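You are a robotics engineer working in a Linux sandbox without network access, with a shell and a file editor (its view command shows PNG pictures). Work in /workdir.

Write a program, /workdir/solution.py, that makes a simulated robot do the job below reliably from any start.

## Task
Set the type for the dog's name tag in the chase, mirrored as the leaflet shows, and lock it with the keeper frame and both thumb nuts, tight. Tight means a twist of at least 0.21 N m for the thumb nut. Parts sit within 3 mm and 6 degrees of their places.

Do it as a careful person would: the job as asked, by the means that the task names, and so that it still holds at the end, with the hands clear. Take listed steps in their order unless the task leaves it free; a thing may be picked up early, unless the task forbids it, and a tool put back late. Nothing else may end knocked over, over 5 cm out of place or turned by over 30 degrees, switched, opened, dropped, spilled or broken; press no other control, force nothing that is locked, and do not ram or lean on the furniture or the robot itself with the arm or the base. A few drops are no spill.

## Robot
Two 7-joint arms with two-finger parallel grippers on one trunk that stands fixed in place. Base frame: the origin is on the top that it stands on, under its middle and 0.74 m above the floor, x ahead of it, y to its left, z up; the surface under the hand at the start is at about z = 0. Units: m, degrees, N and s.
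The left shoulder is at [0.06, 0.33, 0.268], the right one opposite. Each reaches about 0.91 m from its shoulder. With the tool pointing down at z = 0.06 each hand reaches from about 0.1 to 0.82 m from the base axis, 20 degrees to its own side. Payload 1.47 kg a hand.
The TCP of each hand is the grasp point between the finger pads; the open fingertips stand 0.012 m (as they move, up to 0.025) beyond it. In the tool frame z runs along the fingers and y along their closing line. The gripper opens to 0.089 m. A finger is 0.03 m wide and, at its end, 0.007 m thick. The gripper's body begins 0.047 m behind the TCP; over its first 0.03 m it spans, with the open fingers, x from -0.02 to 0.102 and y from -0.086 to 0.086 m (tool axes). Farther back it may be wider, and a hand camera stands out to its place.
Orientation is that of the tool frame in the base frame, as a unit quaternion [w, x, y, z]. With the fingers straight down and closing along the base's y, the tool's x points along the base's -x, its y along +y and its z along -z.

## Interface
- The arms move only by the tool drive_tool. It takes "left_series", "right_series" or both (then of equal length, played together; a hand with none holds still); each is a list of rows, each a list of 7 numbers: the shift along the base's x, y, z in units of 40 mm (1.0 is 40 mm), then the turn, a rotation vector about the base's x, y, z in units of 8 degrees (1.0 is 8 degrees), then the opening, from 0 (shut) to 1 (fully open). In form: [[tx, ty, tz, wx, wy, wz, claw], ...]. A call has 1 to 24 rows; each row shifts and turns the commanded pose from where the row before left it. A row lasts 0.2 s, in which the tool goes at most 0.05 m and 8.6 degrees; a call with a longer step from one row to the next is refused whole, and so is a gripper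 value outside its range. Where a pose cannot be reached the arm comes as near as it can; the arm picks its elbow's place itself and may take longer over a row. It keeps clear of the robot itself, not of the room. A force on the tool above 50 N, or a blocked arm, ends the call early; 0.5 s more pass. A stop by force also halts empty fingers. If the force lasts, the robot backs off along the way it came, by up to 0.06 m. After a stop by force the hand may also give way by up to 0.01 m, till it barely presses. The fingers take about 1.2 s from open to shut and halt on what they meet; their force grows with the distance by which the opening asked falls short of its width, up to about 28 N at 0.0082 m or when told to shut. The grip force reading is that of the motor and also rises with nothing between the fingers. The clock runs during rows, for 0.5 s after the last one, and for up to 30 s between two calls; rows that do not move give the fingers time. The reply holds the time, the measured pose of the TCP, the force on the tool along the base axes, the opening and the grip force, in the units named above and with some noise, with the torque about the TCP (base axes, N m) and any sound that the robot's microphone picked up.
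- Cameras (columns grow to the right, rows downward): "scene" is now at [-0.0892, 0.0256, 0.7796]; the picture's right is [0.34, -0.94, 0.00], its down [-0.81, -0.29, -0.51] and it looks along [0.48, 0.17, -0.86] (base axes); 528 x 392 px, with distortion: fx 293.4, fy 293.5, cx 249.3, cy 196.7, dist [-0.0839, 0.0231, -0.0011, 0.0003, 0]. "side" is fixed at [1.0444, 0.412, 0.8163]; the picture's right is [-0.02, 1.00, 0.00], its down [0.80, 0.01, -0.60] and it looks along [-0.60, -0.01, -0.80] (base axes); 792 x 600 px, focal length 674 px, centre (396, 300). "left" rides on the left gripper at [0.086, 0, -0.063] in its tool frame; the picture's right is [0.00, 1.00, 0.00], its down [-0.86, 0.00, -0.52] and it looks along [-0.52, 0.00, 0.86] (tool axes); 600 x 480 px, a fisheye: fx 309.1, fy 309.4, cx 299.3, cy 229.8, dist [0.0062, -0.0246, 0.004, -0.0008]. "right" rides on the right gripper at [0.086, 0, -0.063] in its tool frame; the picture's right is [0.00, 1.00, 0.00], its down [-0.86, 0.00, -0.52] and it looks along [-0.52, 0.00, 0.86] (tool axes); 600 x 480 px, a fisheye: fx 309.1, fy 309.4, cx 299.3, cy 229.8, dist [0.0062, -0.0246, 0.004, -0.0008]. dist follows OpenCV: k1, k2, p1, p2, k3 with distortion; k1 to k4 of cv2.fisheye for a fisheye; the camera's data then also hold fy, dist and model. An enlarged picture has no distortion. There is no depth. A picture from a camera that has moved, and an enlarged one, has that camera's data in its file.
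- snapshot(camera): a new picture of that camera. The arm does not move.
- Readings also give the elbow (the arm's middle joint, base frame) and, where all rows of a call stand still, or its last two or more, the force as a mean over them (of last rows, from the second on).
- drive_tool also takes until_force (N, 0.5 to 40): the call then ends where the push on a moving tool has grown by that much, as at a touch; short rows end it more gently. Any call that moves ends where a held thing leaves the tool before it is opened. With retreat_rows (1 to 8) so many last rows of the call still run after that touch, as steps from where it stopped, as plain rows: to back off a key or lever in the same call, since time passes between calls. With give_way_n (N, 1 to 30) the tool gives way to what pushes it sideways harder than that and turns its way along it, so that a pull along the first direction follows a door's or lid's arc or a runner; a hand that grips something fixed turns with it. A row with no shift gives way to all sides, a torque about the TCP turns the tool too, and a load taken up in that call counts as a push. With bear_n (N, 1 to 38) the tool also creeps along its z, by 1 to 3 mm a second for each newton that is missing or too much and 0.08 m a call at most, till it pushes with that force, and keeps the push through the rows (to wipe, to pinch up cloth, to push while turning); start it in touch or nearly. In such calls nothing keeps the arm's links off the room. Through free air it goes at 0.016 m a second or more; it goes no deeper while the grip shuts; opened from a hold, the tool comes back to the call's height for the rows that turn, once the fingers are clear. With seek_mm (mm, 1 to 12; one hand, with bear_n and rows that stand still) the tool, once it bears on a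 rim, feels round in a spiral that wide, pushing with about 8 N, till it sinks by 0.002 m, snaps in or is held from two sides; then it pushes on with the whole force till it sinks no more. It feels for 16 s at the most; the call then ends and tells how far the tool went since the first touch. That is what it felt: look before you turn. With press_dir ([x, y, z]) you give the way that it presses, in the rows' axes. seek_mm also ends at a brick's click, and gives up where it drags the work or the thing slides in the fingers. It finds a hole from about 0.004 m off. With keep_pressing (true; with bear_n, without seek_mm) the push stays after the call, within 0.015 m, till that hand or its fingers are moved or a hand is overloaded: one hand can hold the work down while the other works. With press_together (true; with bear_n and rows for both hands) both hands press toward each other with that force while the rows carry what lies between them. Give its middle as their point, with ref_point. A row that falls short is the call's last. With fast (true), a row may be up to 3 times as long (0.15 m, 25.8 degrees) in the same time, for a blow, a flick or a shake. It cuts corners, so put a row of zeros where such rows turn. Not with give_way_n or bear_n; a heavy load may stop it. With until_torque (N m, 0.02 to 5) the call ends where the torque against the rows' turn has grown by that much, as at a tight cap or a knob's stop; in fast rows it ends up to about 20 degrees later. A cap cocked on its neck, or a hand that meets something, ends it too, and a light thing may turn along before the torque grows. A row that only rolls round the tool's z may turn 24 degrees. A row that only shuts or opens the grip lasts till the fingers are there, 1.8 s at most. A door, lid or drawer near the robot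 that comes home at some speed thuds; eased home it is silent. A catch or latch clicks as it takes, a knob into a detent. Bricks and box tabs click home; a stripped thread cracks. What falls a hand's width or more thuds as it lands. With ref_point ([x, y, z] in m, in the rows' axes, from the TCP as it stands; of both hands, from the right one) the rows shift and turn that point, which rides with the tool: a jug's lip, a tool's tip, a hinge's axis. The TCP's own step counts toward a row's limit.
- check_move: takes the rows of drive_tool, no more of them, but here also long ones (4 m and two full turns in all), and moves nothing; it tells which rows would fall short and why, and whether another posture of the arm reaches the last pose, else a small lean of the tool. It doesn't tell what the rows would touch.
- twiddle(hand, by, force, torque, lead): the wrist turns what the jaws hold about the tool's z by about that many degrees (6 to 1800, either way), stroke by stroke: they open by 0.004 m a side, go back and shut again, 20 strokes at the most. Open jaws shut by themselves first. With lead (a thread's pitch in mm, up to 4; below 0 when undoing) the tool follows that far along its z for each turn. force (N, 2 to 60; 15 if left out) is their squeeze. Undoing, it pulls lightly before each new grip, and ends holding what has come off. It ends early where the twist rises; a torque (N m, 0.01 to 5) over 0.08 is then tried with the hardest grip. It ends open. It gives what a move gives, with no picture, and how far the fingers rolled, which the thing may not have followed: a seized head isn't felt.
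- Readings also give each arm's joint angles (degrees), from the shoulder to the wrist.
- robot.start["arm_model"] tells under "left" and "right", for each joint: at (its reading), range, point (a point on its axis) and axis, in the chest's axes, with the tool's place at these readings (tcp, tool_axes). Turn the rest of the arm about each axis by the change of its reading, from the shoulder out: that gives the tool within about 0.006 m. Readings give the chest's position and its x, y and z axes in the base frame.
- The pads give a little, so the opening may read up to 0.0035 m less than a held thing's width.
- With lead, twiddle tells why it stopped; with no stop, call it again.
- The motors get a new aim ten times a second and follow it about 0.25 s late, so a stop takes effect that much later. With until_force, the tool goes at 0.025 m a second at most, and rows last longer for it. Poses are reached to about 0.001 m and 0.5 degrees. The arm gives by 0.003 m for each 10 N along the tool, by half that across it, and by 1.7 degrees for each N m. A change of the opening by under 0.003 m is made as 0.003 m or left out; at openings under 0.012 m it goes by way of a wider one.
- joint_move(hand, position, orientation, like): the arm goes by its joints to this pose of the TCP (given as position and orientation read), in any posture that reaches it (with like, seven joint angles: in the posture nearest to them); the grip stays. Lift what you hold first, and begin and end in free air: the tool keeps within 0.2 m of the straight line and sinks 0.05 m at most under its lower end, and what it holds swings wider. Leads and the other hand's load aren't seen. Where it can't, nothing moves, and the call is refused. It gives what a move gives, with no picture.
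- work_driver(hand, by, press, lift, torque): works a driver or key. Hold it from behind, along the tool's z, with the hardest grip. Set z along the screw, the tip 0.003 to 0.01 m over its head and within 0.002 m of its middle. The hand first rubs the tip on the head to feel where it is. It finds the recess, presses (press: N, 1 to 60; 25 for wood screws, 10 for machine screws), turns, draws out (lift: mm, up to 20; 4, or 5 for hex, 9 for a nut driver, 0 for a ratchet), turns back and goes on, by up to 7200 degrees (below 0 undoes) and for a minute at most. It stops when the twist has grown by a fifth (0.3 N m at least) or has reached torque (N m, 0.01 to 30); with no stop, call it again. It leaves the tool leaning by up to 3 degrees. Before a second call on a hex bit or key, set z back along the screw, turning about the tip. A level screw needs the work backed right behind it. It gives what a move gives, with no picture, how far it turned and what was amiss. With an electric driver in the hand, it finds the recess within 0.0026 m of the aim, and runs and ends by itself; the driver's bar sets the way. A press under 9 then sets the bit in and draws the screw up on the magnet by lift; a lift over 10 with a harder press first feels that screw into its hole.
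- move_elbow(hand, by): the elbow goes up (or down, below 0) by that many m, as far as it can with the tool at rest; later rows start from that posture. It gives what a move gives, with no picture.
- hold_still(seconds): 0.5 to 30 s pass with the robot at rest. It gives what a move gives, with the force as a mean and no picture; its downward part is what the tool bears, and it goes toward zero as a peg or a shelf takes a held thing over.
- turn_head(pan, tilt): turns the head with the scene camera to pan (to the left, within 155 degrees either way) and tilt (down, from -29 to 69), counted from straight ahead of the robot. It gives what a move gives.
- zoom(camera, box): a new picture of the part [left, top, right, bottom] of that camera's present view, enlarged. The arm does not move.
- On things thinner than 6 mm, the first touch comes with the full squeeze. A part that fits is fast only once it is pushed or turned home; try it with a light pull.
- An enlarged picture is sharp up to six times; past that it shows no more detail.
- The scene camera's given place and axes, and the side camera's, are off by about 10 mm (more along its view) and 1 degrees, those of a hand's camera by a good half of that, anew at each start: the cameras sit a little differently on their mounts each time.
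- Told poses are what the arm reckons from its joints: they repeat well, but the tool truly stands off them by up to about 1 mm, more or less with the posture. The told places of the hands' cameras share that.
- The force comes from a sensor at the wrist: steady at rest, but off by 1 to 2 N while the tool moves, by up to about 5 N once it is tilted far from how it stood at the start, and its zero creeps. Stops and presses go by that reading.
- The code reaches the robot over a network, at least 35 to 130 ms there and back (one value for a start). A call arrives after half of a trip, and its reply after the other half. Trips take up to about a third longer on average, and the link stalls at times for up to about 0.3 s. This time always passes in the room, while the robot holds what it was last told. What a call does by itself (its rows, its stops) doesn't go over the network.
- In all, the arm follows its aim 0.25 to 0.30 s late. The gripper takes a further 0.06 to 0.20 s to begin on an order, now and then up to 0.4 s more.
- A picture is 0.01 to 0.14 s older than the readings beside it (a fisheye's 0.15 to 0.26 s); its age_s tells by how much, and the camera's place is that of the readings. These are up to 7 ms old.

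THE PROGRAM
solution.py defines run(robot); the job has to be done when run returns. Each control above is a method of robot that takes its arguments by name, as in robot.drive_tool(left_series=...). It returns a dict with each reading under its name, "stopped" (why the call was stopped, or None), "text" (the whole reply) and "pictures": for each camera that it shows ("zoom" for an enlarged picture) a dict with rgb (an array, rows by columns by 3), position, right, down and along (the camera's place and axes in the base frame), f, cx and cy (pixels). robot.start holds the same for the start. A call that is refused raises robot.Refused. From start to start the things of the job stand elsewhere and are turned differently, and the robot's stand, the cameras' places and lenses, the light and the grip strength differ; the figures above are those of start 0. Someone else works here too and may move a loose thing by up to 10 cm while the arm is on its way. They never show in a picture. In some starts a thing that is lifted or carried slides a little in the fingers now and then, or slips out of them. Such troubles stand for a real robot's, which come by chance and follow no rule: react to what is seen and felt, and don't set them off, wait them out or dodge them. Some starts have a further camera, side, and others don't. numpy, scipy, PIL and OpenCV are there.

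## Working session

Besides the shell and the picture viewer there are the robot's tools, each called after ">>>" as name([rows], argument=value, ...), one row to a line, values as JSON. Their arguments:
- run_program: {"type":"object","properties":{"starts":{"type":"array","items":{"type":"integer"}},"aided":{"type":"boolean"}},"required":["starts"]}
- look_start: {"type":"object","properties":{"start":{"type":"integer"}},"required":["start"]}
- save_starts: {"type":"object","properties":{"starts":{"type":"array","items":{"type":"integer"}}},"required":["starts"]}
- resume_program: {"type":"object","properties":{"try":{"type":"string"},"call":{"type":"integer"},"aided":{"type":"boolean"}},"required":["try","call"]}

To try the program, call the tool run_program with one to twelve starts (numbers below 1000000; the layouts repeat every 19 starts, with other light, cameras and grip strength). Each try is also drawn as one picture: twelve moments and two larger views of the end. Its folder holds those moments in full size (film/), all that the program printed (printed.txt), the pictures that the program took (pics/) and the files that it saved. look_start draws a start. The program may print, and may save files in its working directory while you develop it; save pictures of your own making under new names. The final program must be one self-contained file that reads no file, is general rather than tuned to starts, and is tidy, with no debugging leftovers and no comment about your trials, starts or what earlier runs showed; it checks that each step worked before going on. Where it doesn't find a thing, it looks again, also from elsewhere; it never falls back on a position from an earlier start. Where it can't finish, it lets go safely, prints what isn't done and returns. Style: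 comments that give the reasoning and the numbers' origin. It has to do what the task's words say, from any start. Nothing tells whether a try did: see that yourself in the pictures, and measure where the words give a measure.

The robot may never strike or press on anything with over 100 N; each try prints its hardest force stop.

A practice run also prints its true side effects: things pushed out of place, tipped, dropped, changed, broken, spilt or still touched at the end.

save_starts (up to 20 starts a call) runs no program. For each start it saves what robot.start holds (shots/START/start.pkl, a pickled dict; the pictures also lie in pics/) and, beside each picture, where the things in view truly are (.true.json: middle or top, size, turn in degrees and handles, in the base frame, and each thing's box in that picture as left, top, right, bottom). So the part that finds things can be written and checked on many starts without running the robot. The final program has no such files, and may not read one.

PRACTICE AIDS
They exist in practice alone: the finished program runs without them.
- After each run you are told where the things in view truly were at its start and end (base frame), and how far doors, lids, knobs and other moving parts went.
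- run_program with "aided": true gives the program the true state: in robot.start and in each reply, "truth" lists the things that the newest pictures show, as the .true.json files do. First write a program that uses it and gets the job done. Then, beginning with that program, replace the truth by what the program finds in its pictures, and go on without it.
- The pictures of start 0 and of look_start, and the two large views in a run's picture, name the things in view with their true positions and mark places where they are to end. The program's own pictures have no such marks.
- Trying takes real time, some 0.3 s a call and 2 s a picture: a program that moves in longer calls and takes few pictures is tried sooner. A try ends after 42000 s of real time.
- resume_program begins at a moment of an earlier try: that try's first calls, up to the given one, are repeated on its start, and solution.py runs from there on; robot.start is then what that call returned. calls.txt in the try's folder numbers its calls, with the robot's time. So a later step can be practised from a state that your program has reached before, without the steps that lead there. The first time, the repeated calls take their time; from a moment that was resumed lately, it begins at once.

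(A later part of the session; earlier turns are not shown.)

View /workdir/dev/m0.png

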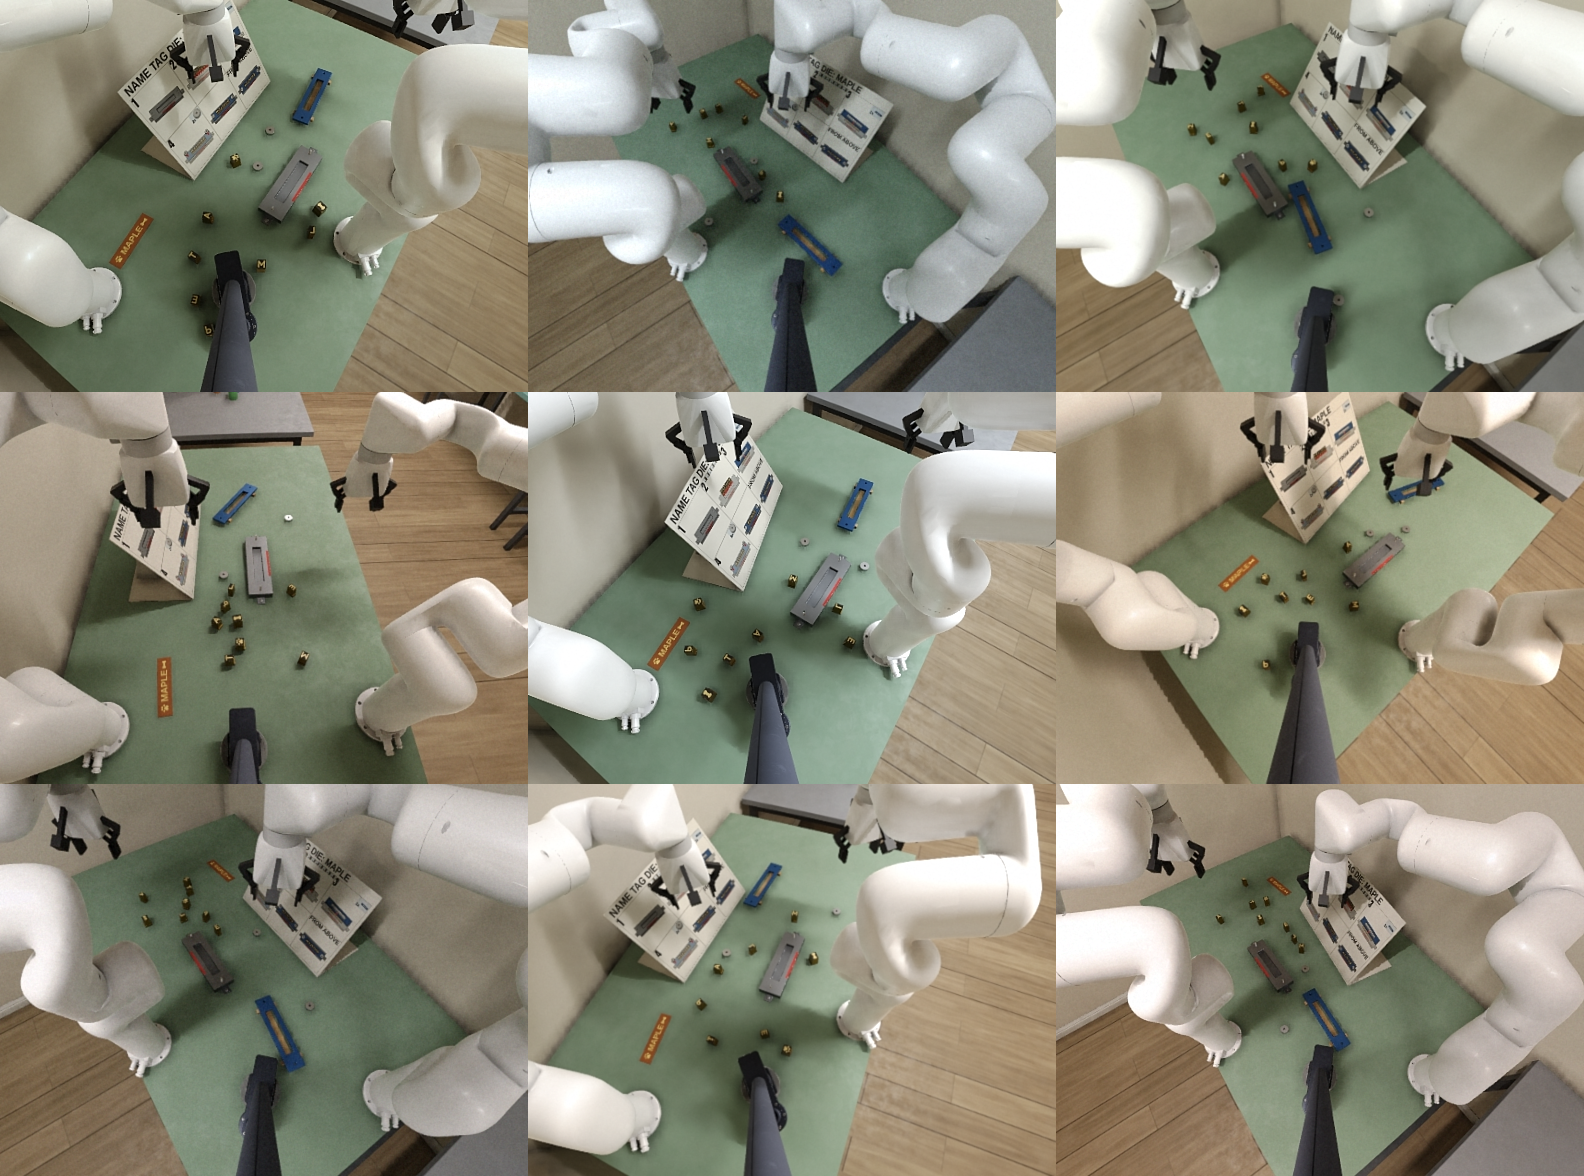

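View /workdir/dev/m1.png

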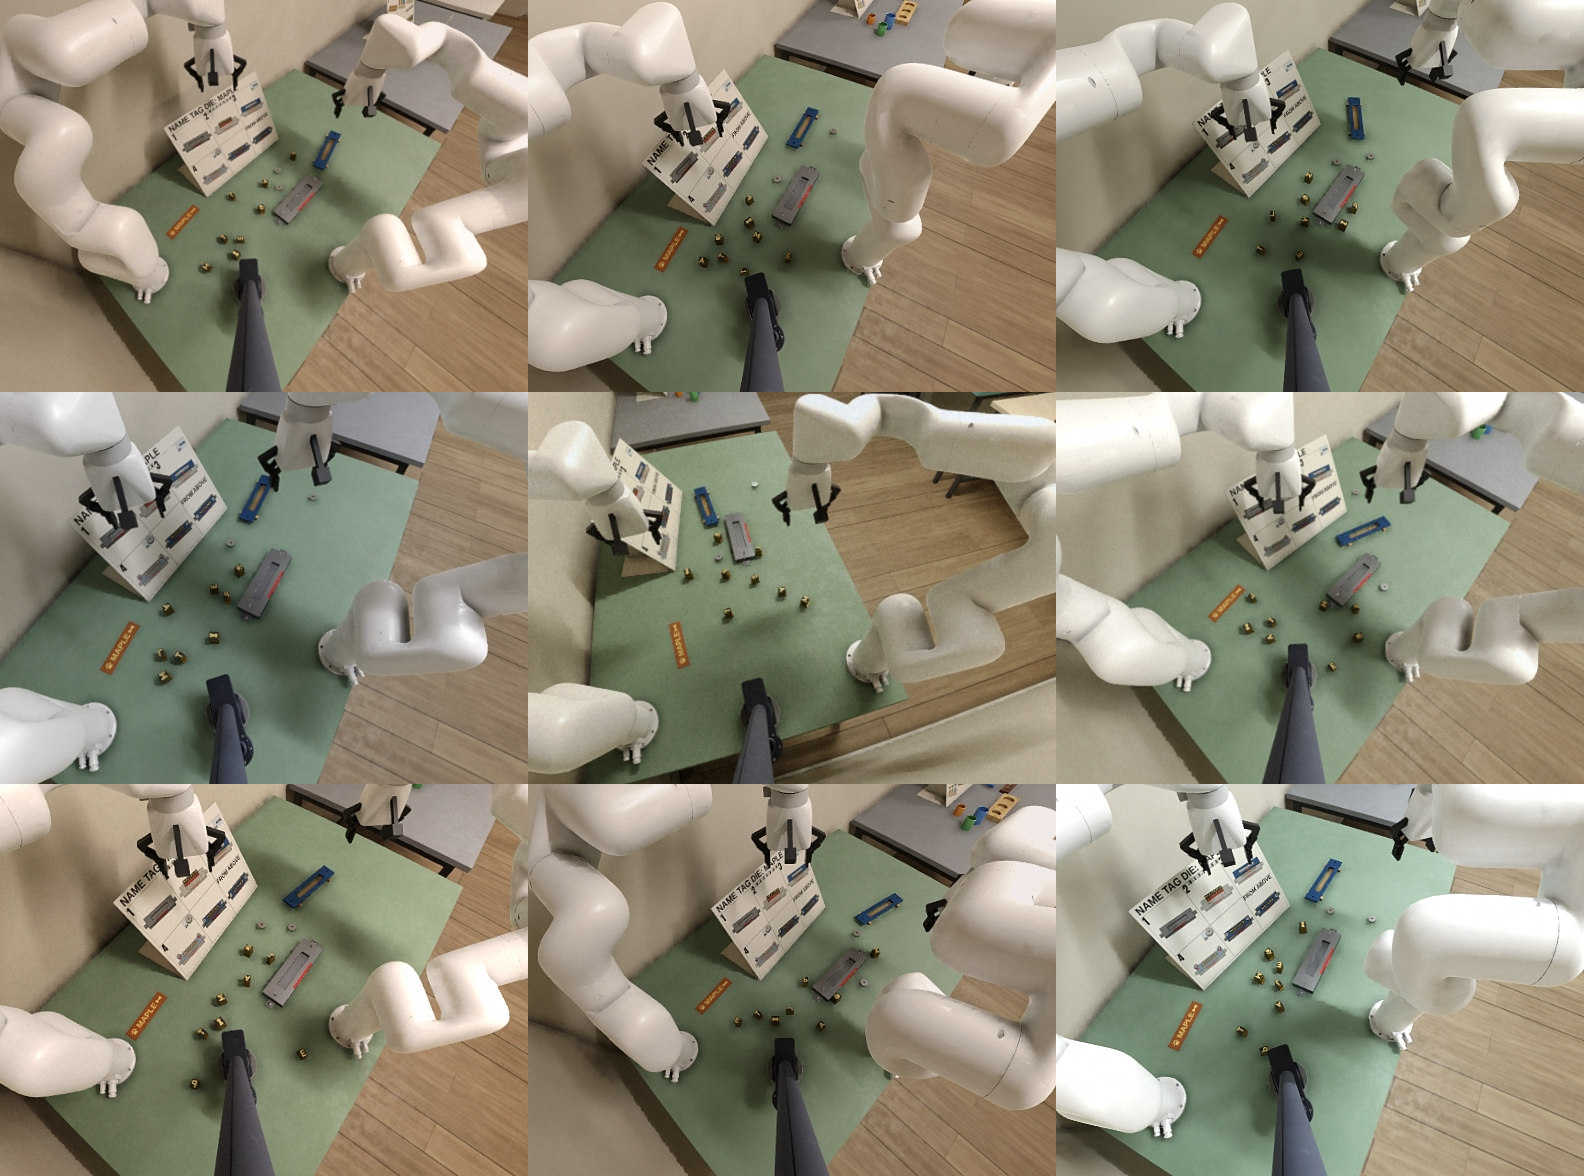

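```bash
cd /workdir; cat > solution.py <<'E'
import numpy as np
def run(robot):
    r=robot.drive_tool(left_series=[[-0.3,0.8,0.25,0,0,0,1]]*10)
    print(r['text'], list(r['pictures']))
    r=robot.zoom(camera='scene',box=[110,10,290,190])
    print(r['text'], {k:{a:(b if a!='rgb' else b.shape) for a,b in p.items()} for k,p in r['pictures'].items()})
    r=robot.zoom(camera='scene',box=[240,135,340,235])
    print(r['text'], {k:{a:(b if a!='rgb' else b.shape) for a,b in p.items()} for k,p in r['pictures'].items()})
    r=robot.drive_tool(right_series=[[-0.15,0.65,-0.5,0,0,0,1]]*10)
    print(r['text'], list(r['pictures']))
    r=robot.snapshot(camera='right')
    print(r['text'], r.get('truth'))
    r=robot.zoom(camera='right',box=[150,50,450,290])
    print(r['text'], {k:{a:(b if a!='rgb' else b.shape) for a,b in p.items()} for k,p in r['pictures'].items()})
    print(r.get('truth'))
    r=robot.check_move(right_series=[[10,0,0,0,0,0,1],[10,0,0,0,0,0,1]])
    print(r)
    print([a for a in dir(robot) if not a.startswith('_')])
E
```

```text
(no output)
```

>>> run_program(starts=[1], aided=true)

```text
start 1: the program ran to its end; ended at 7 s after 7 calls; force stops 0; side effects: none; picture: runs/002_start1/film.png
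truly, at the start (base frame, m): paw block middle [0.343, -0.068, 0.018], turned -165.0 degrees; letter m block middle [0.046, -0.074, 0.018], turned -105.0 degrees; letter a block middle [0.193, 0.033, 0.018], turned -21.0 degrees; letter p block middle [-0.071, 0.071, 0.018], turned 97.0 degrees; letter l block middle [0.102, -0.215, 0.018], turned -108.0 degrees; letter e block middle [-0.002, 0.091, 0.018], turned -114.0 degrees; bone block middle [0.158, -0.255, 0.018], turned 29.0 degrees; keeper frame middle [0.527, -0.348, 0.016], turned -37.0 degrees; thumb nut middle [0.317, -0.126, 0.007], turned -177.0 degrees; thumb nut middle [0.427, -0.187, 0.007], turned 126.0 degrees; leaflet middle [0.532, -0.02, 0.133], turned -43.0 degrees; frame rest middle [0.527, -0.348, 0.006], turned -37.0 degrees; letter t block middle [0.099, 0.081, 0.018], turned -43.0 degrees
truly, at the end (base frame, m): paw block middle [0.343, -0.068, 0.018], turned -165.0 degrees; letter m block middle [0.046, -0.074, 0.018], turned -105.0 degrees; letter a block middle [0.193, 0.033, 0.018], turned -21.0 degrees; letter p block middle [-0.071, 0.071, 0.018], turned 97.0 degrees; letter l block middle [0.102, -0.215, 0.018], turned -108.0 degrees; letter e block middle [-0.002, 0.091, 0.018], turned -114.0 degrees; bone block middle [0.158, -0.255, 0.018], turned 29.0 degrees; keeper frame middle [0.527, -0.348, 0.016], turned -37.0 degrees; thumb nut middle [0.317, -0.126, 0.007], turned -177.0 degrees; thumb nut middle [0.427, -0.187, 0.007], turned 126.0 degrees; frame rest middle [0.527, -0.348, 0.006], turned -37.0 degrees; leaflet middle [0.532, -0.02, 0.133], turned -43.0 degrees; leather name tag middle [0.178, 0.235, 0.002], turned -39.0 degrees; letter t block middle [0.099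, 0.081, 0.018], turned -43.0 degrees
0.026, 0.036], 'yaw': -43.0, 'tilt': 0, 'foot_top_z': [0.0, 0.036]}]
{'stopped': None, 'text': 'right hand would fall short: row 2 (row 2: joint 7 at its end (1 is at the shoulder); short by 0.38 m and 0.0 degrees; no clear posture reaches the last pose from here)', 'right hand would fall short': 'row 2 (row 2: joint 7 at its end (1 is at the shoulder); short by 0.38 m and 0.0 degrees; no clear posture reaches the last pose from here)', 'truth': [{'name': 'paw block', 'centre': [0.343, -0.068, 0.018], 'size': [0.022, 0.026, 0.036], 'yaw': -165.0, 'tilt': 0, 'foot_top_z': [0.0, 0.036]}, {'name': 'letter m block', 'centre': [0.046, -0.074, 0.018], 'size': [0.021, 0.026, 0.036], 'yaw': -105.0, 'tilt': 0, 'foot_top_z': [0.0, 0.036]}, {'name': 'letter a block', 'centre': [0.193, 0.033, 0.018], 'size': [0.019, 0.026, 0.036], 'yaw': -21.0, 'tilt': 0, 'foot_top_z': [0.0, 0.036]}, {'name': 'letter p block', 'centre': [-0.071, 0.071, 0.018], 'size': [0.017, 0.026, 0.036], 'yaw': 97.0, 'tilt': 0, 'foot_top_z': [0.0, 0.036]}, {'name': 'letter l block', 'centre': [0.102, -0.215, 0.018], 'size': [0.014, 0.026, 0.036], 'yaw': -108.0, 'tilt': 0, 'foot_top_z': [0.0, 0.036]}, {'name': 'letter e block', 'centre': [-0.002, 0.091, 0.018], 'size': [0.016, 0.026, 0.036], 'yaw': -114.0, 'tilt': 0, 'foot_top_z': [0.0, 0.036]}, {'name': 'bone block', 'centre': [0.158, -0.255, 0.018], 'size': [0.025, 0.026, 0.036], 'yaw': 29.0, 'tilt': 0, 'foot_top_z': [0.0, 0.036]}, {'name': 'keeper frame', 'centre': [0.527, -0.348, 0.016], 'size': [0.227, 0.05, 0.008], 'yaw': -37.0, 'tilt': 0, 'foot_top_z': [0.012, 0.02]}, {'name': 'thumb nut', 'centre': [0.317, -0.126, 0.007], 'size': [0.028, 0.028, 0.014], 'yaw': -177.0, 'tilt': 0, 'foot_top_z': [0.0, 0.014]}, {'name': 'thumb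 nut', 'centre': [0.427, -0.187, 0.007], 'size': [0.028, 0.028, 0.014], 'yaw': 126.0, 'tilt': 0, 'foot_top_z': [0.0, 0.014]}, {'name': 'frame rest', 'centre': [0.527, -0.348, 0.006], 'size': [0.176, 0.064, 0.012], 'yaw': -37.0, 'tilt': 0, 'foot_top_z': [0.0, 0.012]}, {'name': 'leaflet', 'centre': [0.532, -0.02, 0.133], 'size': [0.42, 0.193, 0.265], 'yaw': -43.0, 'tilt': 0, 'foot_top_z': [0.0, 0.265]}, {'name': 'leather name tag', 'centre': [0.178, 0.235, 0.002], 'size': [0.15, 0.036, 0.003], 'yaw': -39.0, 'tilt': 0, 'foot_top_z': [0.0, 0.003]}, {'name': 'letter t block', 'centre': [0.099, 0.081, 0.018], 'size': [0.018, 0.026, 0.036], 'yaw': -43.0, 'tilt': 0, 'foot_top_z': [0.0, 0.036]}], 'pictures': {}}
['Refused', 'start']
```

```bash
cd /workdir; ls -R runs | head -60; cut -c1-700 runs/002_start1/printed.txt | grep -v "^left_\|^right_\|^chest" | head -30; cat runs/002_start1/calls.txt | cut -c1-200
```

```text
runs:
002_start1

runs/002_start1:
calls.txt
film
film.png
pics
printed.txt
solution.py

runs/002_start1/film:
00_0s.png
01_0s.png
02_0s.png
03_6s.png
04_6s.png
05_6s.png
06_6s.png
07_6s.png
08_6s.png
09_7s.png
10_7s.png
11_7s.png

runs/002_start1/pics:
000_left.json
000_left.png
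000_right.json
000_right.png
000_scene.json
000_scene.png
000_side.json
000_side.png
002_zoom.json
002_zoom.png
003_zoom.json
003_zoom.png
006_right.json
006_right.png
007_zoom.json
007_zoom.png
time_s: 3.5
left joints allow a turn about the tool's z of: [100.0, -360.0]
head pan, tilt: [-12.1, 67.3] []
2.09 times; it has an f, cx and cy of its own {'zoom': {'position': array([-0.0977, -0.0134,  0.7698]), 'right': array([-0.2096, -0.9778,  0.    ]), 'down': array([-0.9018,  0.1933, -0.3864]), 'along': array([ 0.3778, -0.081 , -0.9223]), 'f': 645.6, 'cx': 372.2, 'cy': 406.6, 'age_s': 0.025, 'rgb': (393, 528, 3)}}
3.89 times; it has an f, cx and cy of its own {'zoom': {'position': array([-0.0977, -0.0134,  0.7698]), 'right': array([-0.2096, -0.9778,  0.    ]), 'down': array([-0.9018,  0.1933, -0.3864]), 'along': array([ 0.3778, -0.081 , -0.9223]), 'f': 1202.3, 'cx': 103.7, 'cy': 242.3, 'age_s': 0.042, 'rgb': (393, 528, 3)}}
time_s: 6.5
right joints allow a turn about the tool's z of: [20.0, -360.0]
head pan, tilt: [-12.1, 67.3] []
taken [{'name': 'paw block', 'centre': [0.343, -0.068, 0.018], 'size': [0.022, 0.026, 0.036], 'yaw': -165.0, 'tilt': 0, 'foot_top_z': [0.0, 0.036]}, {'name': 'letter m block', 'centre': [0.046, -0.074, 0.018], 'size': [0.021, 0.026, 0.036], 'yaw': -105.0, 'tilt': 0, 'foot_top_z': [0.0, 0.036]}, {'name': 'letter a block', 'centre': [0.193, 0.033, 0.018], 'size': [0.019, 0.026, 0.036], 'yaw': -21.0, 'tilt': 0, 'foot_top_z': [0.0, 0.036]}, {'name': 'letter p block', 'centre': [-0.071, 0.071, 0.018], 'size': [0.017, 0.026, 0.036], 'yaw': 97.0, 'tilt': 0, 'foot_top_z': [0.0, 0.036]}, {'name': 'letter l block', 'centre': [0.102, -0.215, 0.018], 'size': [0.014, 0.026, 0.036], 'yaw': -108.0, 'tilt':
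1.59 times; it has an f, cx and cy of its own {'zoom': {'position': array([ 0.2582, -0.2272,  0.1906]), 'right': array([-0.0026,  1.    , -0.0011]), 'down': array([0.8573, 0.0028, 0.5149]), 'along': array([ 5.149e-01,  5.000e-04, -8.573e-01]), 'f': 492.3, 'cx': 298.1, 'cy': 426.8, 'age_s': 0.229, 'rgb': (600, 600, 3)}}
[{'name': 'paw block', 'centre': [0.343, -0.068, 0.018], 'size': [0.022, 0.026, 0.036], 'yaw': -165.0, 'tilt': 0, 'foot_top_z': [0.0, 0.036]}, {'name': 'letter m block', 'centre': [0.046, -0.074, 0.018], 'size': [0.021, 0.026, 0.036], 'yaw': -105.0, 'tilt': 0, 'foot_top_z': [0.0, 0.036]}, {'name': 'letter a block', 'centre': [0.193, 0.033, 0.018], 'size': [0.019, 0.026, 0.036], 'yaw': -21.0, 'tilt': 0, 'foot_top_z': [0.0, 0.036]}, {'name': 'letter p block', 'centre': [-0.071, 0.071, 0.018], 'size': [0.017, 0.026, 0.036], 'yaw': 97.0, 'tilt': 0, 'foot_top_z': [0.0, 0.036]}, {'name': 'letter l block', 'centre': [0.102, -0.215, 0.018], 'size': [0.014, 0.026, 0.036], 'yaw': -108.0, 'tilt': 0, 'f
{'stopped': None, 'text': 'right hand would fall short: row 2 (row 2: joint 7 at its end (1 is at the shoulder); short by 0.38 m and 0.0 degrees; no clear posture reaches the last pose from here)', 'right hand would fall short': 'row 2 (row 2: joint 7 at its end (1 is at the shoulder); short by 0.38 m and 0.0 degrees; no clear posture reaches the last pose from here)', 'truth': [{'name': 'paw block', 'centre': [0.343, -0.068, 0.018], 'size': [0.022, 0.026, 0.036], 'yaw': -165.0, 'tilt': 0, 'foot_top_z': [0.0, 0.036]}, {'name': 'letter m block', 'centre': [0.046, -0.074, 0.018], 'size': [0.021, 0.026, 0.036], 'yaw': -105.0, 'tilt': 0, 'foot_top_z': [0.0, 0.036]}, {'name': 'letter a block', 'c
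['Refused', 'start']
1 3.5 s drive_tool
2 3.6 s zoom
3 3.8 s zoom
4 6.5 s drive_tool
5 6.6 s snapshot
6 6.7 s zoom
7 6.9 s check_move
```

```bash
cd /workdir; cat > dev/mont.py <<'E'
import sys,cv2,numpy as np
# usage: mont.py out cols height files...
out,cols,H=sys.argv[1],int(sys.argv[2]),int(sys.argv[3])
ims=[]
for f in sys.argv[4:]:
    i=cv2.imread(f); i=cv2.resize(i,(int(i.shape[1]*H/i.shape[0]),H),interpolation=cv2.INTER_CUBIC if H>i.shape[0] else cv2.INTER_AREA)
    cv2.putText(i,f.split('/')[-1][:-4],(3,12),0,0.4,(0,255,255),1); ims.append(i)
W=max(i.shape[1] for i in ims)
ims=[np.pad(i,((0,0),(0,W-i.shape[1]),(0,0))) for i in ims]
while len(ims)%cols: ims.append(ims[0]*0)
cv2.imwrite(out,np.vstack([np.hstack(ims[k:k+cols]) for k in range(0,len(ims),cols)]))
E
P=runs/002_start1/pics; python3 dev/mont.py dev/v.png 2 600 $P/002_zoom.png $P/003_zoom.png $P/006_right.png $P/007_zoom.png
```

```text
(no output)
```

View /workdir/dev/v.png

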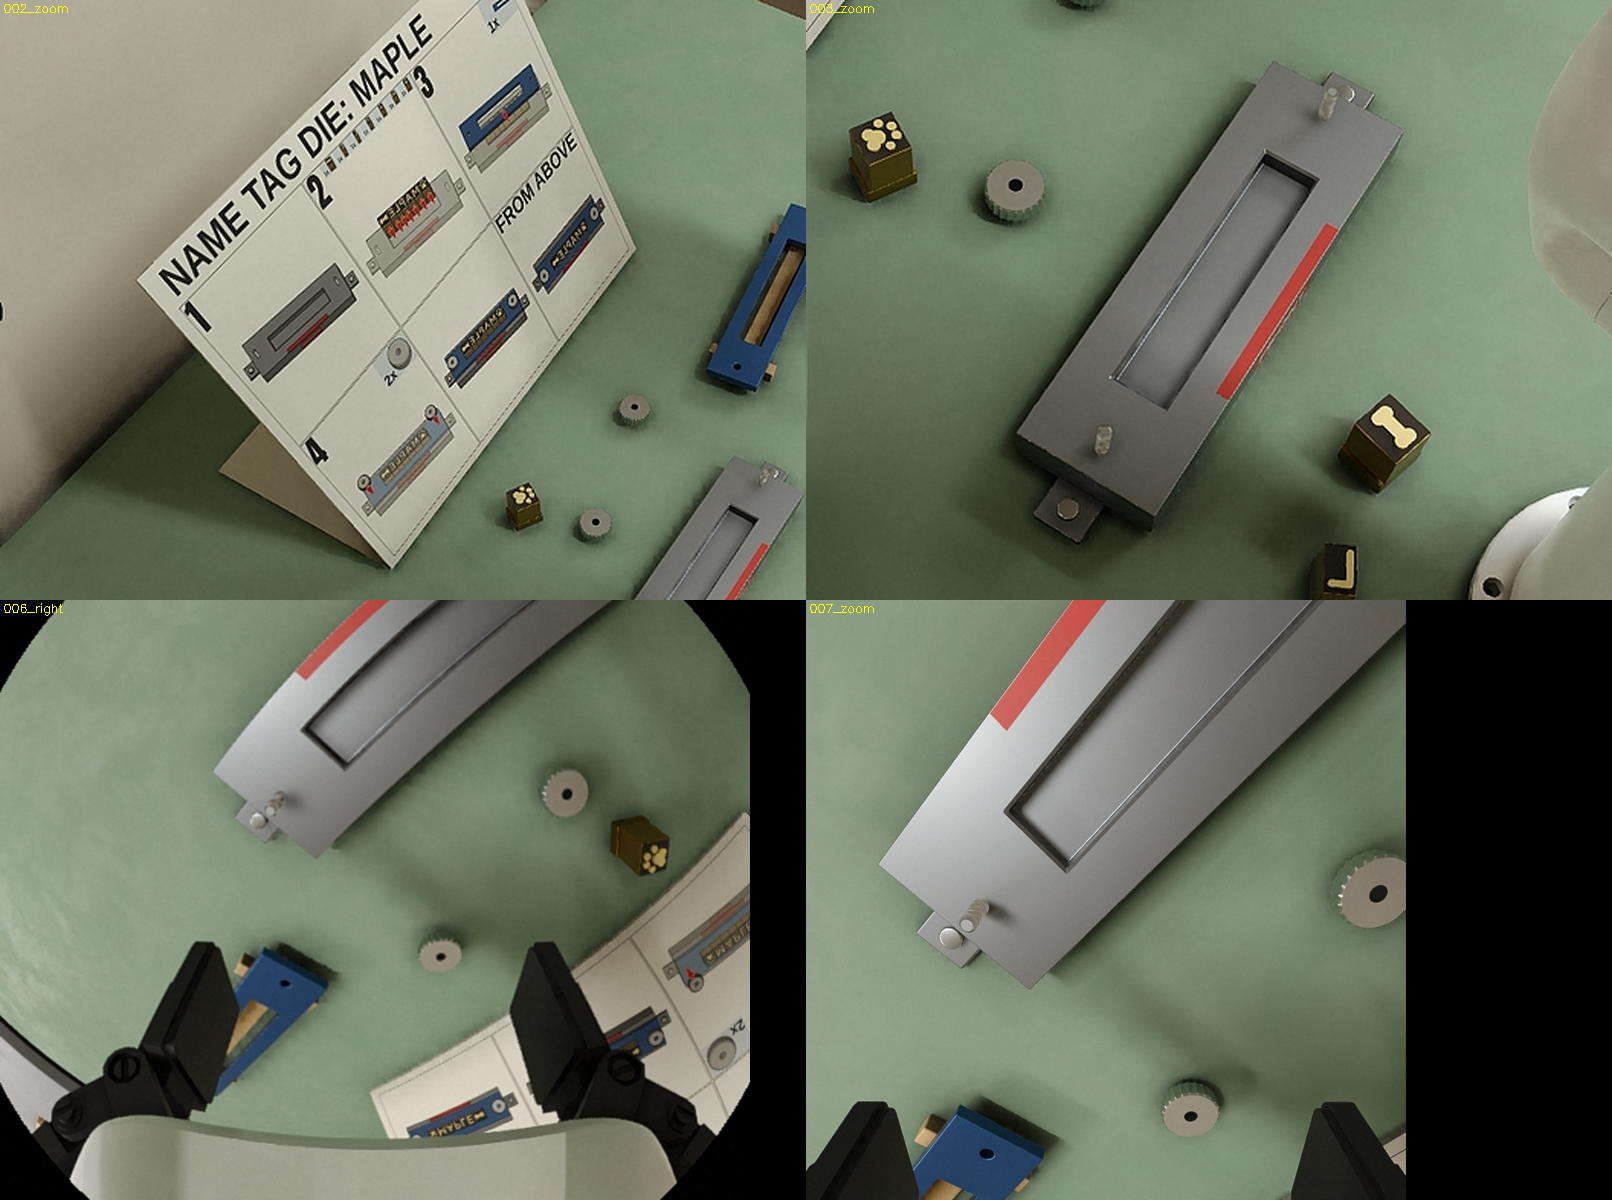

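```bash
cd /workdir; cat > solution.py <<'E'
import numpy as np, cv2, pickle
def proj(p,X):
    R=np.array([p['right'],p['down'],p['along']]); c=R@(np.array(X)-p['position']); x,y=c[:2]/c[2]
    if p.get('model')=='radial':
        k1,k2,p1,p2,k3=p['dist']; r2=x*x+y*y; s=1+k1*r2+k2*r2*r2
        x,y=x*s+2*p1*x*y+p2*(r2+2*x*x), y*s+p1*(r2+2*y*y)+2*p2*x*y
    return np.array([p['f']*x+p['cx'],p.get('fy',p['f'])*y+p['cy']])
def run(robot):
    r=robot.drive_tool(left_series=[[-0.3,0.8,0.25,0,0,0,1]]*10)
    sc=robot.start['pictures']['scene']; sd=robot.start['pictures']['side']
    for u,v in [(197,68),(243,48),(248,80),(224,108),(198,138)]:
        r=robot.zoom(camera='scene',box=[u-24,v-18,u+24,v+18]); print(r['text'],r['pictures']['zoom']['f'])
    for t in robot.start['truth']:
        if t['name'] in('leaflet','frame rest'): continue
        u,v=proj(sd,t['centre']); w=28 if 'keeper' not in t['name'] else 100
        try:
            r=robot.zoom(camera='side',box=[int(u-w),int(v-w),int(u+w),int(v+w)]); print(t['name'],r['text'],r['pictures']['zoom']['f'],r['pictures']['zoom']['rgb'].shape)
        except robot.Refused as e: print(e)
E
```

```text
(no output)
```

>>> run_program(starts=[1], aided=true)

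```text
start 1: the program ran to its end; ended at 6 s after 17 calls; force stops 0; side effects: none; picture: runs/003_start1/film.png
truly, at the start (base frame, m): paw block middle [0.343, -0.068, 0.018], turned -165.0 degrees; letter m block middle [0.046, -0.074, 0.018], turned -105.0 degrees; letter a block middle [0.193, 0.033, 0.018], turned -21.0 degrees; letter p block middle [-0.071, 0.071, 0.018], turned 97.0 degrees; letter l block middle [0.102, -0.215, 0.018], turned -108.0 degrees; letter e block middle [-0.002, 0.091, 0.018], turned -114.0 degrees; bone block middle [0.158, -0.255, 0.018], turned 29.0 degrees; keeper frame middle [0.527, -0.348, 0.016], turned -37.0 degrees; thumb nut middle [0.317, -0.126, 0.007], turned -177.0 degrees; thumb nut middle [0.427, -0.187, 0.007], turned 126.0 degrees; leaflet middle [0.532, -0.02, 0.133], turned -43.0 degrees; frame rest middle [0.527, -0.348, 0.006], turned -37.0 degrees; letter t block middle [0.099, 0.081, 0.018], turned -43.0 degrees
truly, at the end (base frame, m): paw block middle [0.343, -0.068, 0.018], turned -165.0 degrees; letter m block middle [0.046, -0.074, 0.018], turned -105.0 degrees; letter a block middle [0.193, 0.033, 0.018], turned -21.0 degrees; letter p block middle [-0.071, 0.071, 0.018], turned 97.0 degrees; letter l block middle [0.102, -0.215, 0.018], turned -108.0 degrees; letter e block middle [-0.002, 0.091, 0.018], turned -114.0 degrees; bone block middle [0.158, -0.255, 0.018], turned 29.0 degrees; keeper frame middle [0.527, -0.348, 0.016], turned -37.0 degrees; thumb nut middle [0.317, -0.126, 0.007], turned -177.0 degrees; thumb nut middle [0.427, -0.187, 0.007], turned 126.0 degrees; leather name tag middle [0.178, 0.235, 0.002], turned -39.0 degrees; frame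 rest middle [0.527, -0.348, 0.006], turned -37.0 degrees; leaflet middle [0.532, -0.02, 0.133], turned -43.0 degrees; letter t block middle [0.099, 0.081, 0.018], turned -43.0 degrees
10.32 times; it has an f, cx and cy of its own 3185.7
10.34 times; it has an f, cx and cy of its own 3193.4
10.57 times; it has an f, cx and cy of its own 3265.1
10.65 times; it has an f, cx and cy of its own 3289.8
10.73 times; it has an f, cx and cy of its own 3314.7
paw block 10.71 times; it has an f, cx and cy of its own 7449.4 (600, 792, 3)
letter m block 10.71 times; it has an f, cx and cy of its own 7449.4 (600, 792, 3)
letter a block 10.71 times; it has an f, cx and cy of its own 7449.4 (600, 792, 3)
letter p block 10.71 times; it has an f, cx and cy of its own 7449.4 (600, 792, 3)
letter l block 10.71 times; it has an f, cx and cy of its own 7449.4 (600, 792, 3)
letter e block 10.71 times; it has an f, cx and cy of its own 7449.4 (600, 792, 3)
bone block 10.71 times; it has an f, cx and cy of its own 7449.4 (600, 792, 3)
keeper frame 3.00 times; it has an f, cx and cy of its own 2085.8 (600, 792, 3)
thumb nut 10.71 times; it has an f, cx and cy of its own 7449.4 (600, 792, 3)
thumb nut 10.71 times; it has an f, cx and cy of its own 7449.4 (600, 792, 3)
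letter t block 10.71 times; it has an f, cx and cy of its own 7449.4 (600, 792, 3)
```

```bash
cd /workdir; R=$(ls -d runs/* | tail -1); ls $R/pics | tr '\n' ' '; P=$R/pics; python3 dev/mont.py dev/v.png 2 560 $P/002_zoom.png $P/003_zoom.png $P/004_zoom.png $P/006_zoom.png;  python3 dev/mont.py dev/v2.png 4 300 $(ls $P/*zoom.png | tail -n +6)
```

```text
000_left.json 000_left.png 000_right.json 000_right.png 000_scene.json 000_scene.png 000_side.json 000_side.png 002_zoom.json 002_zoom.png 003_zoom.json 003_zoom.png 004_zoom.json 004_zoom.png 005_zoom.json 005_zoom.png 006_zoom.json 006_zoom.png 007_zoom.json 007_zoom.png 008_zoom.json 008_zoom.png 009_zoom.json 009_zoom.png 010_zoom.json 010_zoom.png 011_zoom.json 011_zoom.png 012_zoom.json 012_zoom.png 014_zoom.json 014_zoom.png 015_zoom.json 015_zoom.png 016_zoom.json 016_zoom.png 017_zoom.json 017_zoom.png 018_zoom.json 018_zoom.png 
```

View /workdir/dev/v.png

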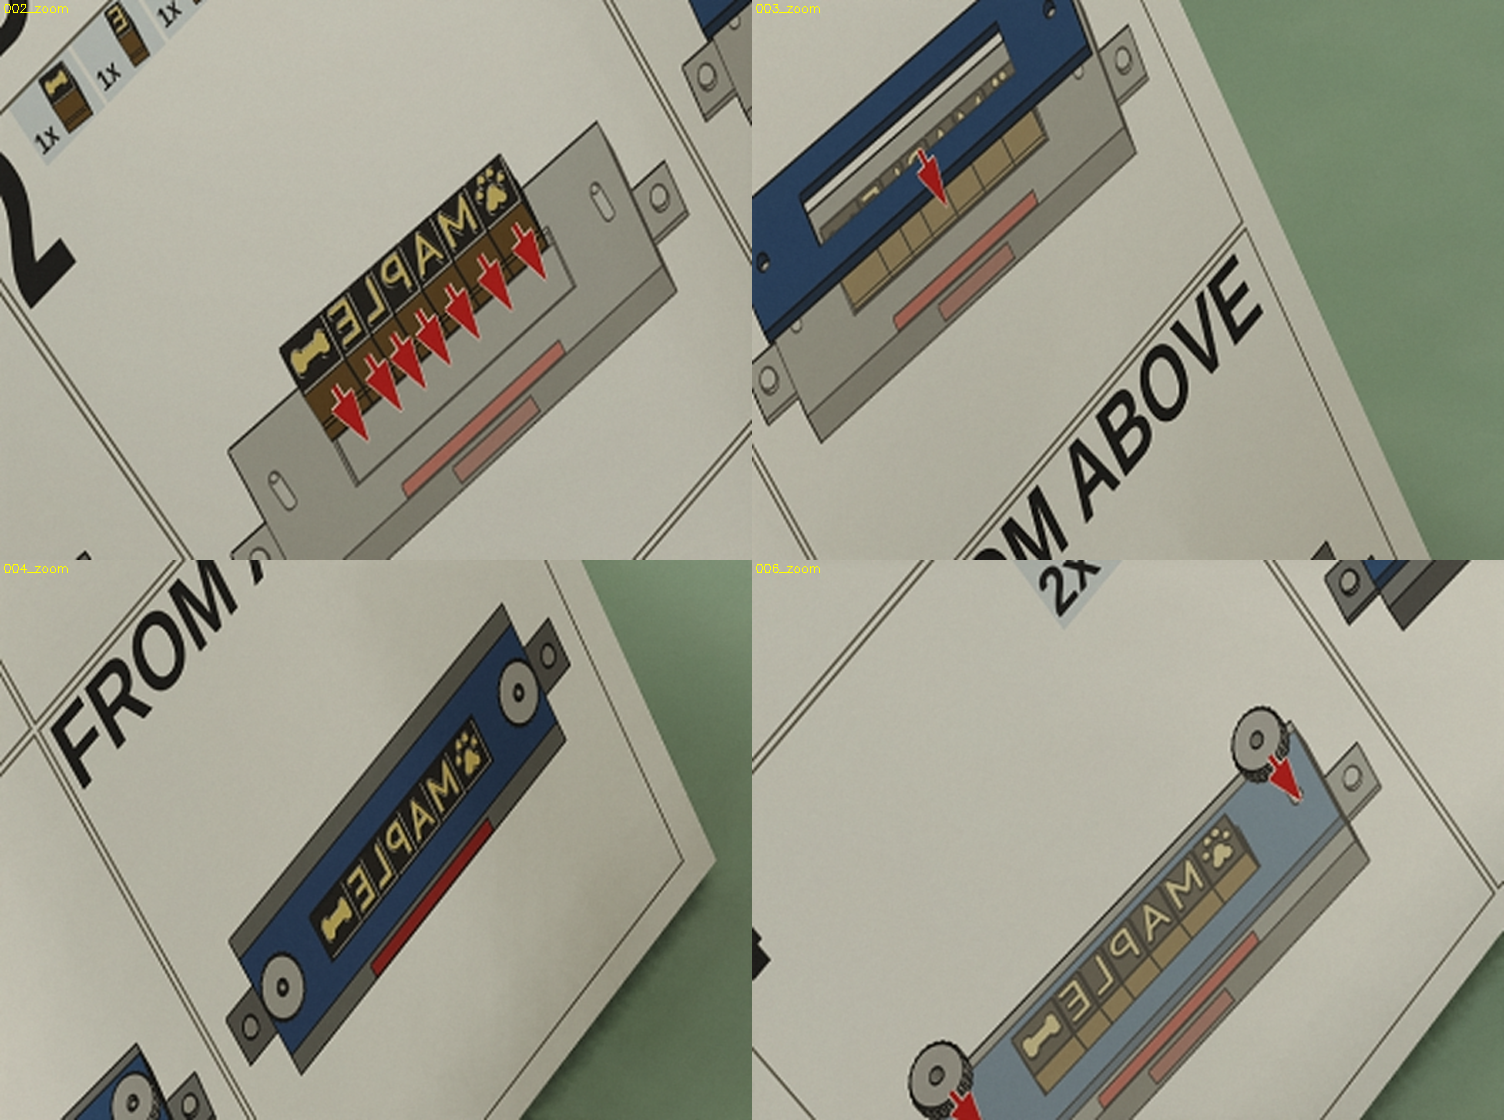

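View /workdir/dev/v2.png

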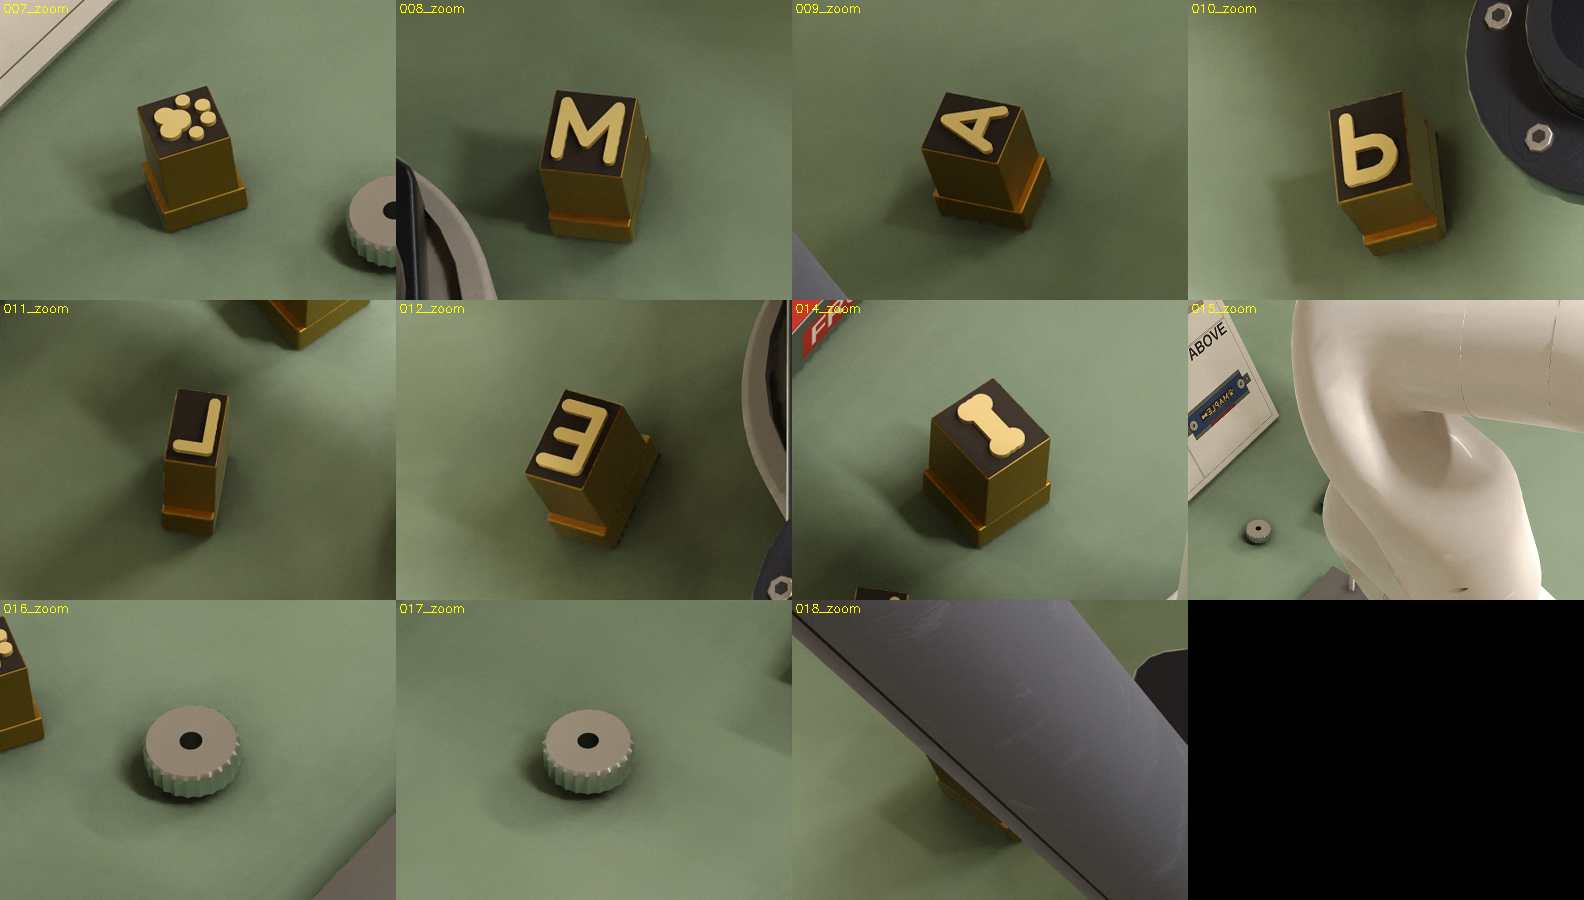

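```bash
cd /workdir
cat > dev/base0.py <<'E'
import numpy as np, cv2, pickle, time
from scipy.spatial.transform import Rotation as Rot
def proj(p,X):
    R=np.array([p['right'],p['down'],p['along']]); c=(np.atleast_2d(X)-p['position'])@R.T
    x,y=c[:,0]/c[:,2],c[:,1]/c[:,2]
    if p.get('model')=='radial':
        k1,k2,p1,p2,k3=p['dist']; r2=x*x+y*y; s=1+k1*r2+k2*r2*r2
        x,y=x*s+2*p1*x*y+p2*(r2+2*x*x), y*s+p1*(r2+2*y*y)+2*p2*x*y
    elif p.get('model')=='fisheye':
        k=p['dist']; r=np.hypot(c[:,0],c[:,1]); t=np.arctan2(r,c[:,2]); td=t*(1+k[0]*t**2+k[1]*t**4+k[2]*t**6+k[3]*t**8)
        x,y=c[:,0]/r*td,c[:,1]/r*td
    return np.stack([p['f']*x+p['cx'],p.get('fy',p['f'])*y+p['cy']],1)
def pose(r,h):
    w,x,y,z=r[h+'_orientation']; return np.array(r[h+'_position']),Rot.from_quat([x,y,z,w]).as_matrix()
def down(yaw,lean=0):
    # tool x points along heading yaw
    return Rot.from_euler('z',yaw,degrees=True).as_matrix()@np.diag([1.,-1,-1])@Rot.from_euler('y',lean,degrees=True).as_matrix()
class B:
    def __init__(s,robot):
        s.robot=robot; s.r=robot.start; s.claw={'left':1.,'right':1.}; s.log=[]
    def go(s,h,p,R,claw=None,step=0.03,turn=8,**kw):
        p0,R0=pose(s.r,h); d=np.array(p)-p0; w=Rot.from_matrix(R@R0.T).as_rotvec(degrees=True)
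        if claw is not None: s.claw[h]=claw
        n=max(1,int(np.ceil(max(np.linalg.norm(d)/step,np.linalg.norm(w)/turn))))
        rows=[[*(d/n/0.04),*(w/n/8),s.claw[h]]]*n
        for i in range(0,n,24):
            s.r=s.robot.drive_tool(**{h+'_series':[[float(v) for v in r] for r in rows[i:i+24]]},**kw)
            if s.r['stopped']: print('STOP',s.r['stopped']); break
        p1,R1=pose(s.r,h)
        print('go',h,np.round(p,3),'err mm',np.round((p1-p)*1e3,2),'deg',np.round(Rot.from_matrix(R1@R.T).as_rotvec(degrees=True),2),s.r[h+'_joint angles'],s.r[h+'_grip_width'],s.r[h+'_ft_force'],s.r['time_s'])
    def still(s,h,claw=None,n=1):
        if claw is not None: s.claw[h]=claw
        s.r=s.robot.drive_tool(**{h+'_series':[[0,0,0,0,0,0,s.claw[h]]]*n}); return s.r
    def keep(s,tag,cam,p):
        s.log.append(dict(tag=tag,cam=cam,pic=p,r={k:v for k,v in s.r.items() if k not in('pictures','text','arm_model')})); return p
    def snap(s,cam,tag=''):
        return s.keep(tag,cam,s.robot.snapshot(camera=cam)['pictures'][cam])
    def camnow(s,cam):
        p=dict(s.robot.start['pictures'][cam])
        if cam in('left','right'):
            p0,R0=pose(s.robot.start,cam); p1,R1=pose(s.r,cam); D=R1@R0.T
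            p['position']=p1+D@(p['position']-p0)
            for k in('right','down','along'): p[k]=D@p[k]
        return p
    def zoom(s,cam,pts,pad=5,tag=''):
        c=s.camnow(cam); uv=proj(c,pts); H,W=c['rgb'].shape[:2]
        a=np.maximum(uv.min(0)-pad,0); b=np.minimum(uv.max(0)+pad,[W,H])
        try: return s.keep(tag,cam,s.robot.zoom(camera=cam,box=[int(a[0]),int(a[1]),int(b[0]),int(b[1])])['pictures']['zoom'])
        except s.robot.Refused as e: print('refused',e,a,b)
    def save(s,n='log.pkl'): pickle.dump(s.log,open(n,'wb'))
E
python3 - <<'E'
import sys; sys.path.insert(0,'/workdir/dev')
from base0 import *
import json
p=json.load(open('/workdir/runs/002_start1/pics/003_zoom.json'))
def bp(p,u,v,z):
    d=np.array(p['right'])*(u-p['cx'])/p['f']+np.array(p['down'])*(v-p['cy'])/p['f']+np.array(p['along']); o=np.array(p['position']); return o+d*(z-o[2])/d[2]
k=393/600
P=[bp(p,(u-806)*k,v*k,0.02) for u,v in[(1272,62),(1405,125),(1153,520),(1016,435),(1325,224),(1339,231),(1229,399),(1215,391)]]
print(np.round(P,4),np.mean(P[:4],0),np.degrees(np.arctan2(*(P[0]-P[3])[1::-1])))
E
```

```text
[[ 0.3342 -0.2559  0.02  ]
 [ 0.2879 -0.3075  0.02  ]
 [ 0.1244 -0.1437  0.02  ]
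 [ 0.1746 -0.0948  0.02  ]
 [ 0.2457 -0.256   0.02  ]
 [ 0.2409 -0.2613  0.02  ]
 [ 0.1715 -0.1902  0.02  ]
 [ 0.1764 -0.1852  0.02  ]] [ 0.23027743 -0.20047557  0.02      ] -45.25683974694443
```

>>> save_starts(starts=[19,20,33])

```text
shots/19: start.pkl, pics/000_scene.true.json, pics/000_right.true.json, pics/000_left.true.json, pics/000_side.true.json
shots/20: start.pkl, pics/000_scene.true.json, pics/000_right.true.json, pics/000_left.true.json, pics/000_side.true.json
shots/33: start.pkl, pics/000_scene.true.json, pics/000_right.true.json, pics/000_left.true.json, pics/000_side.true.json
```

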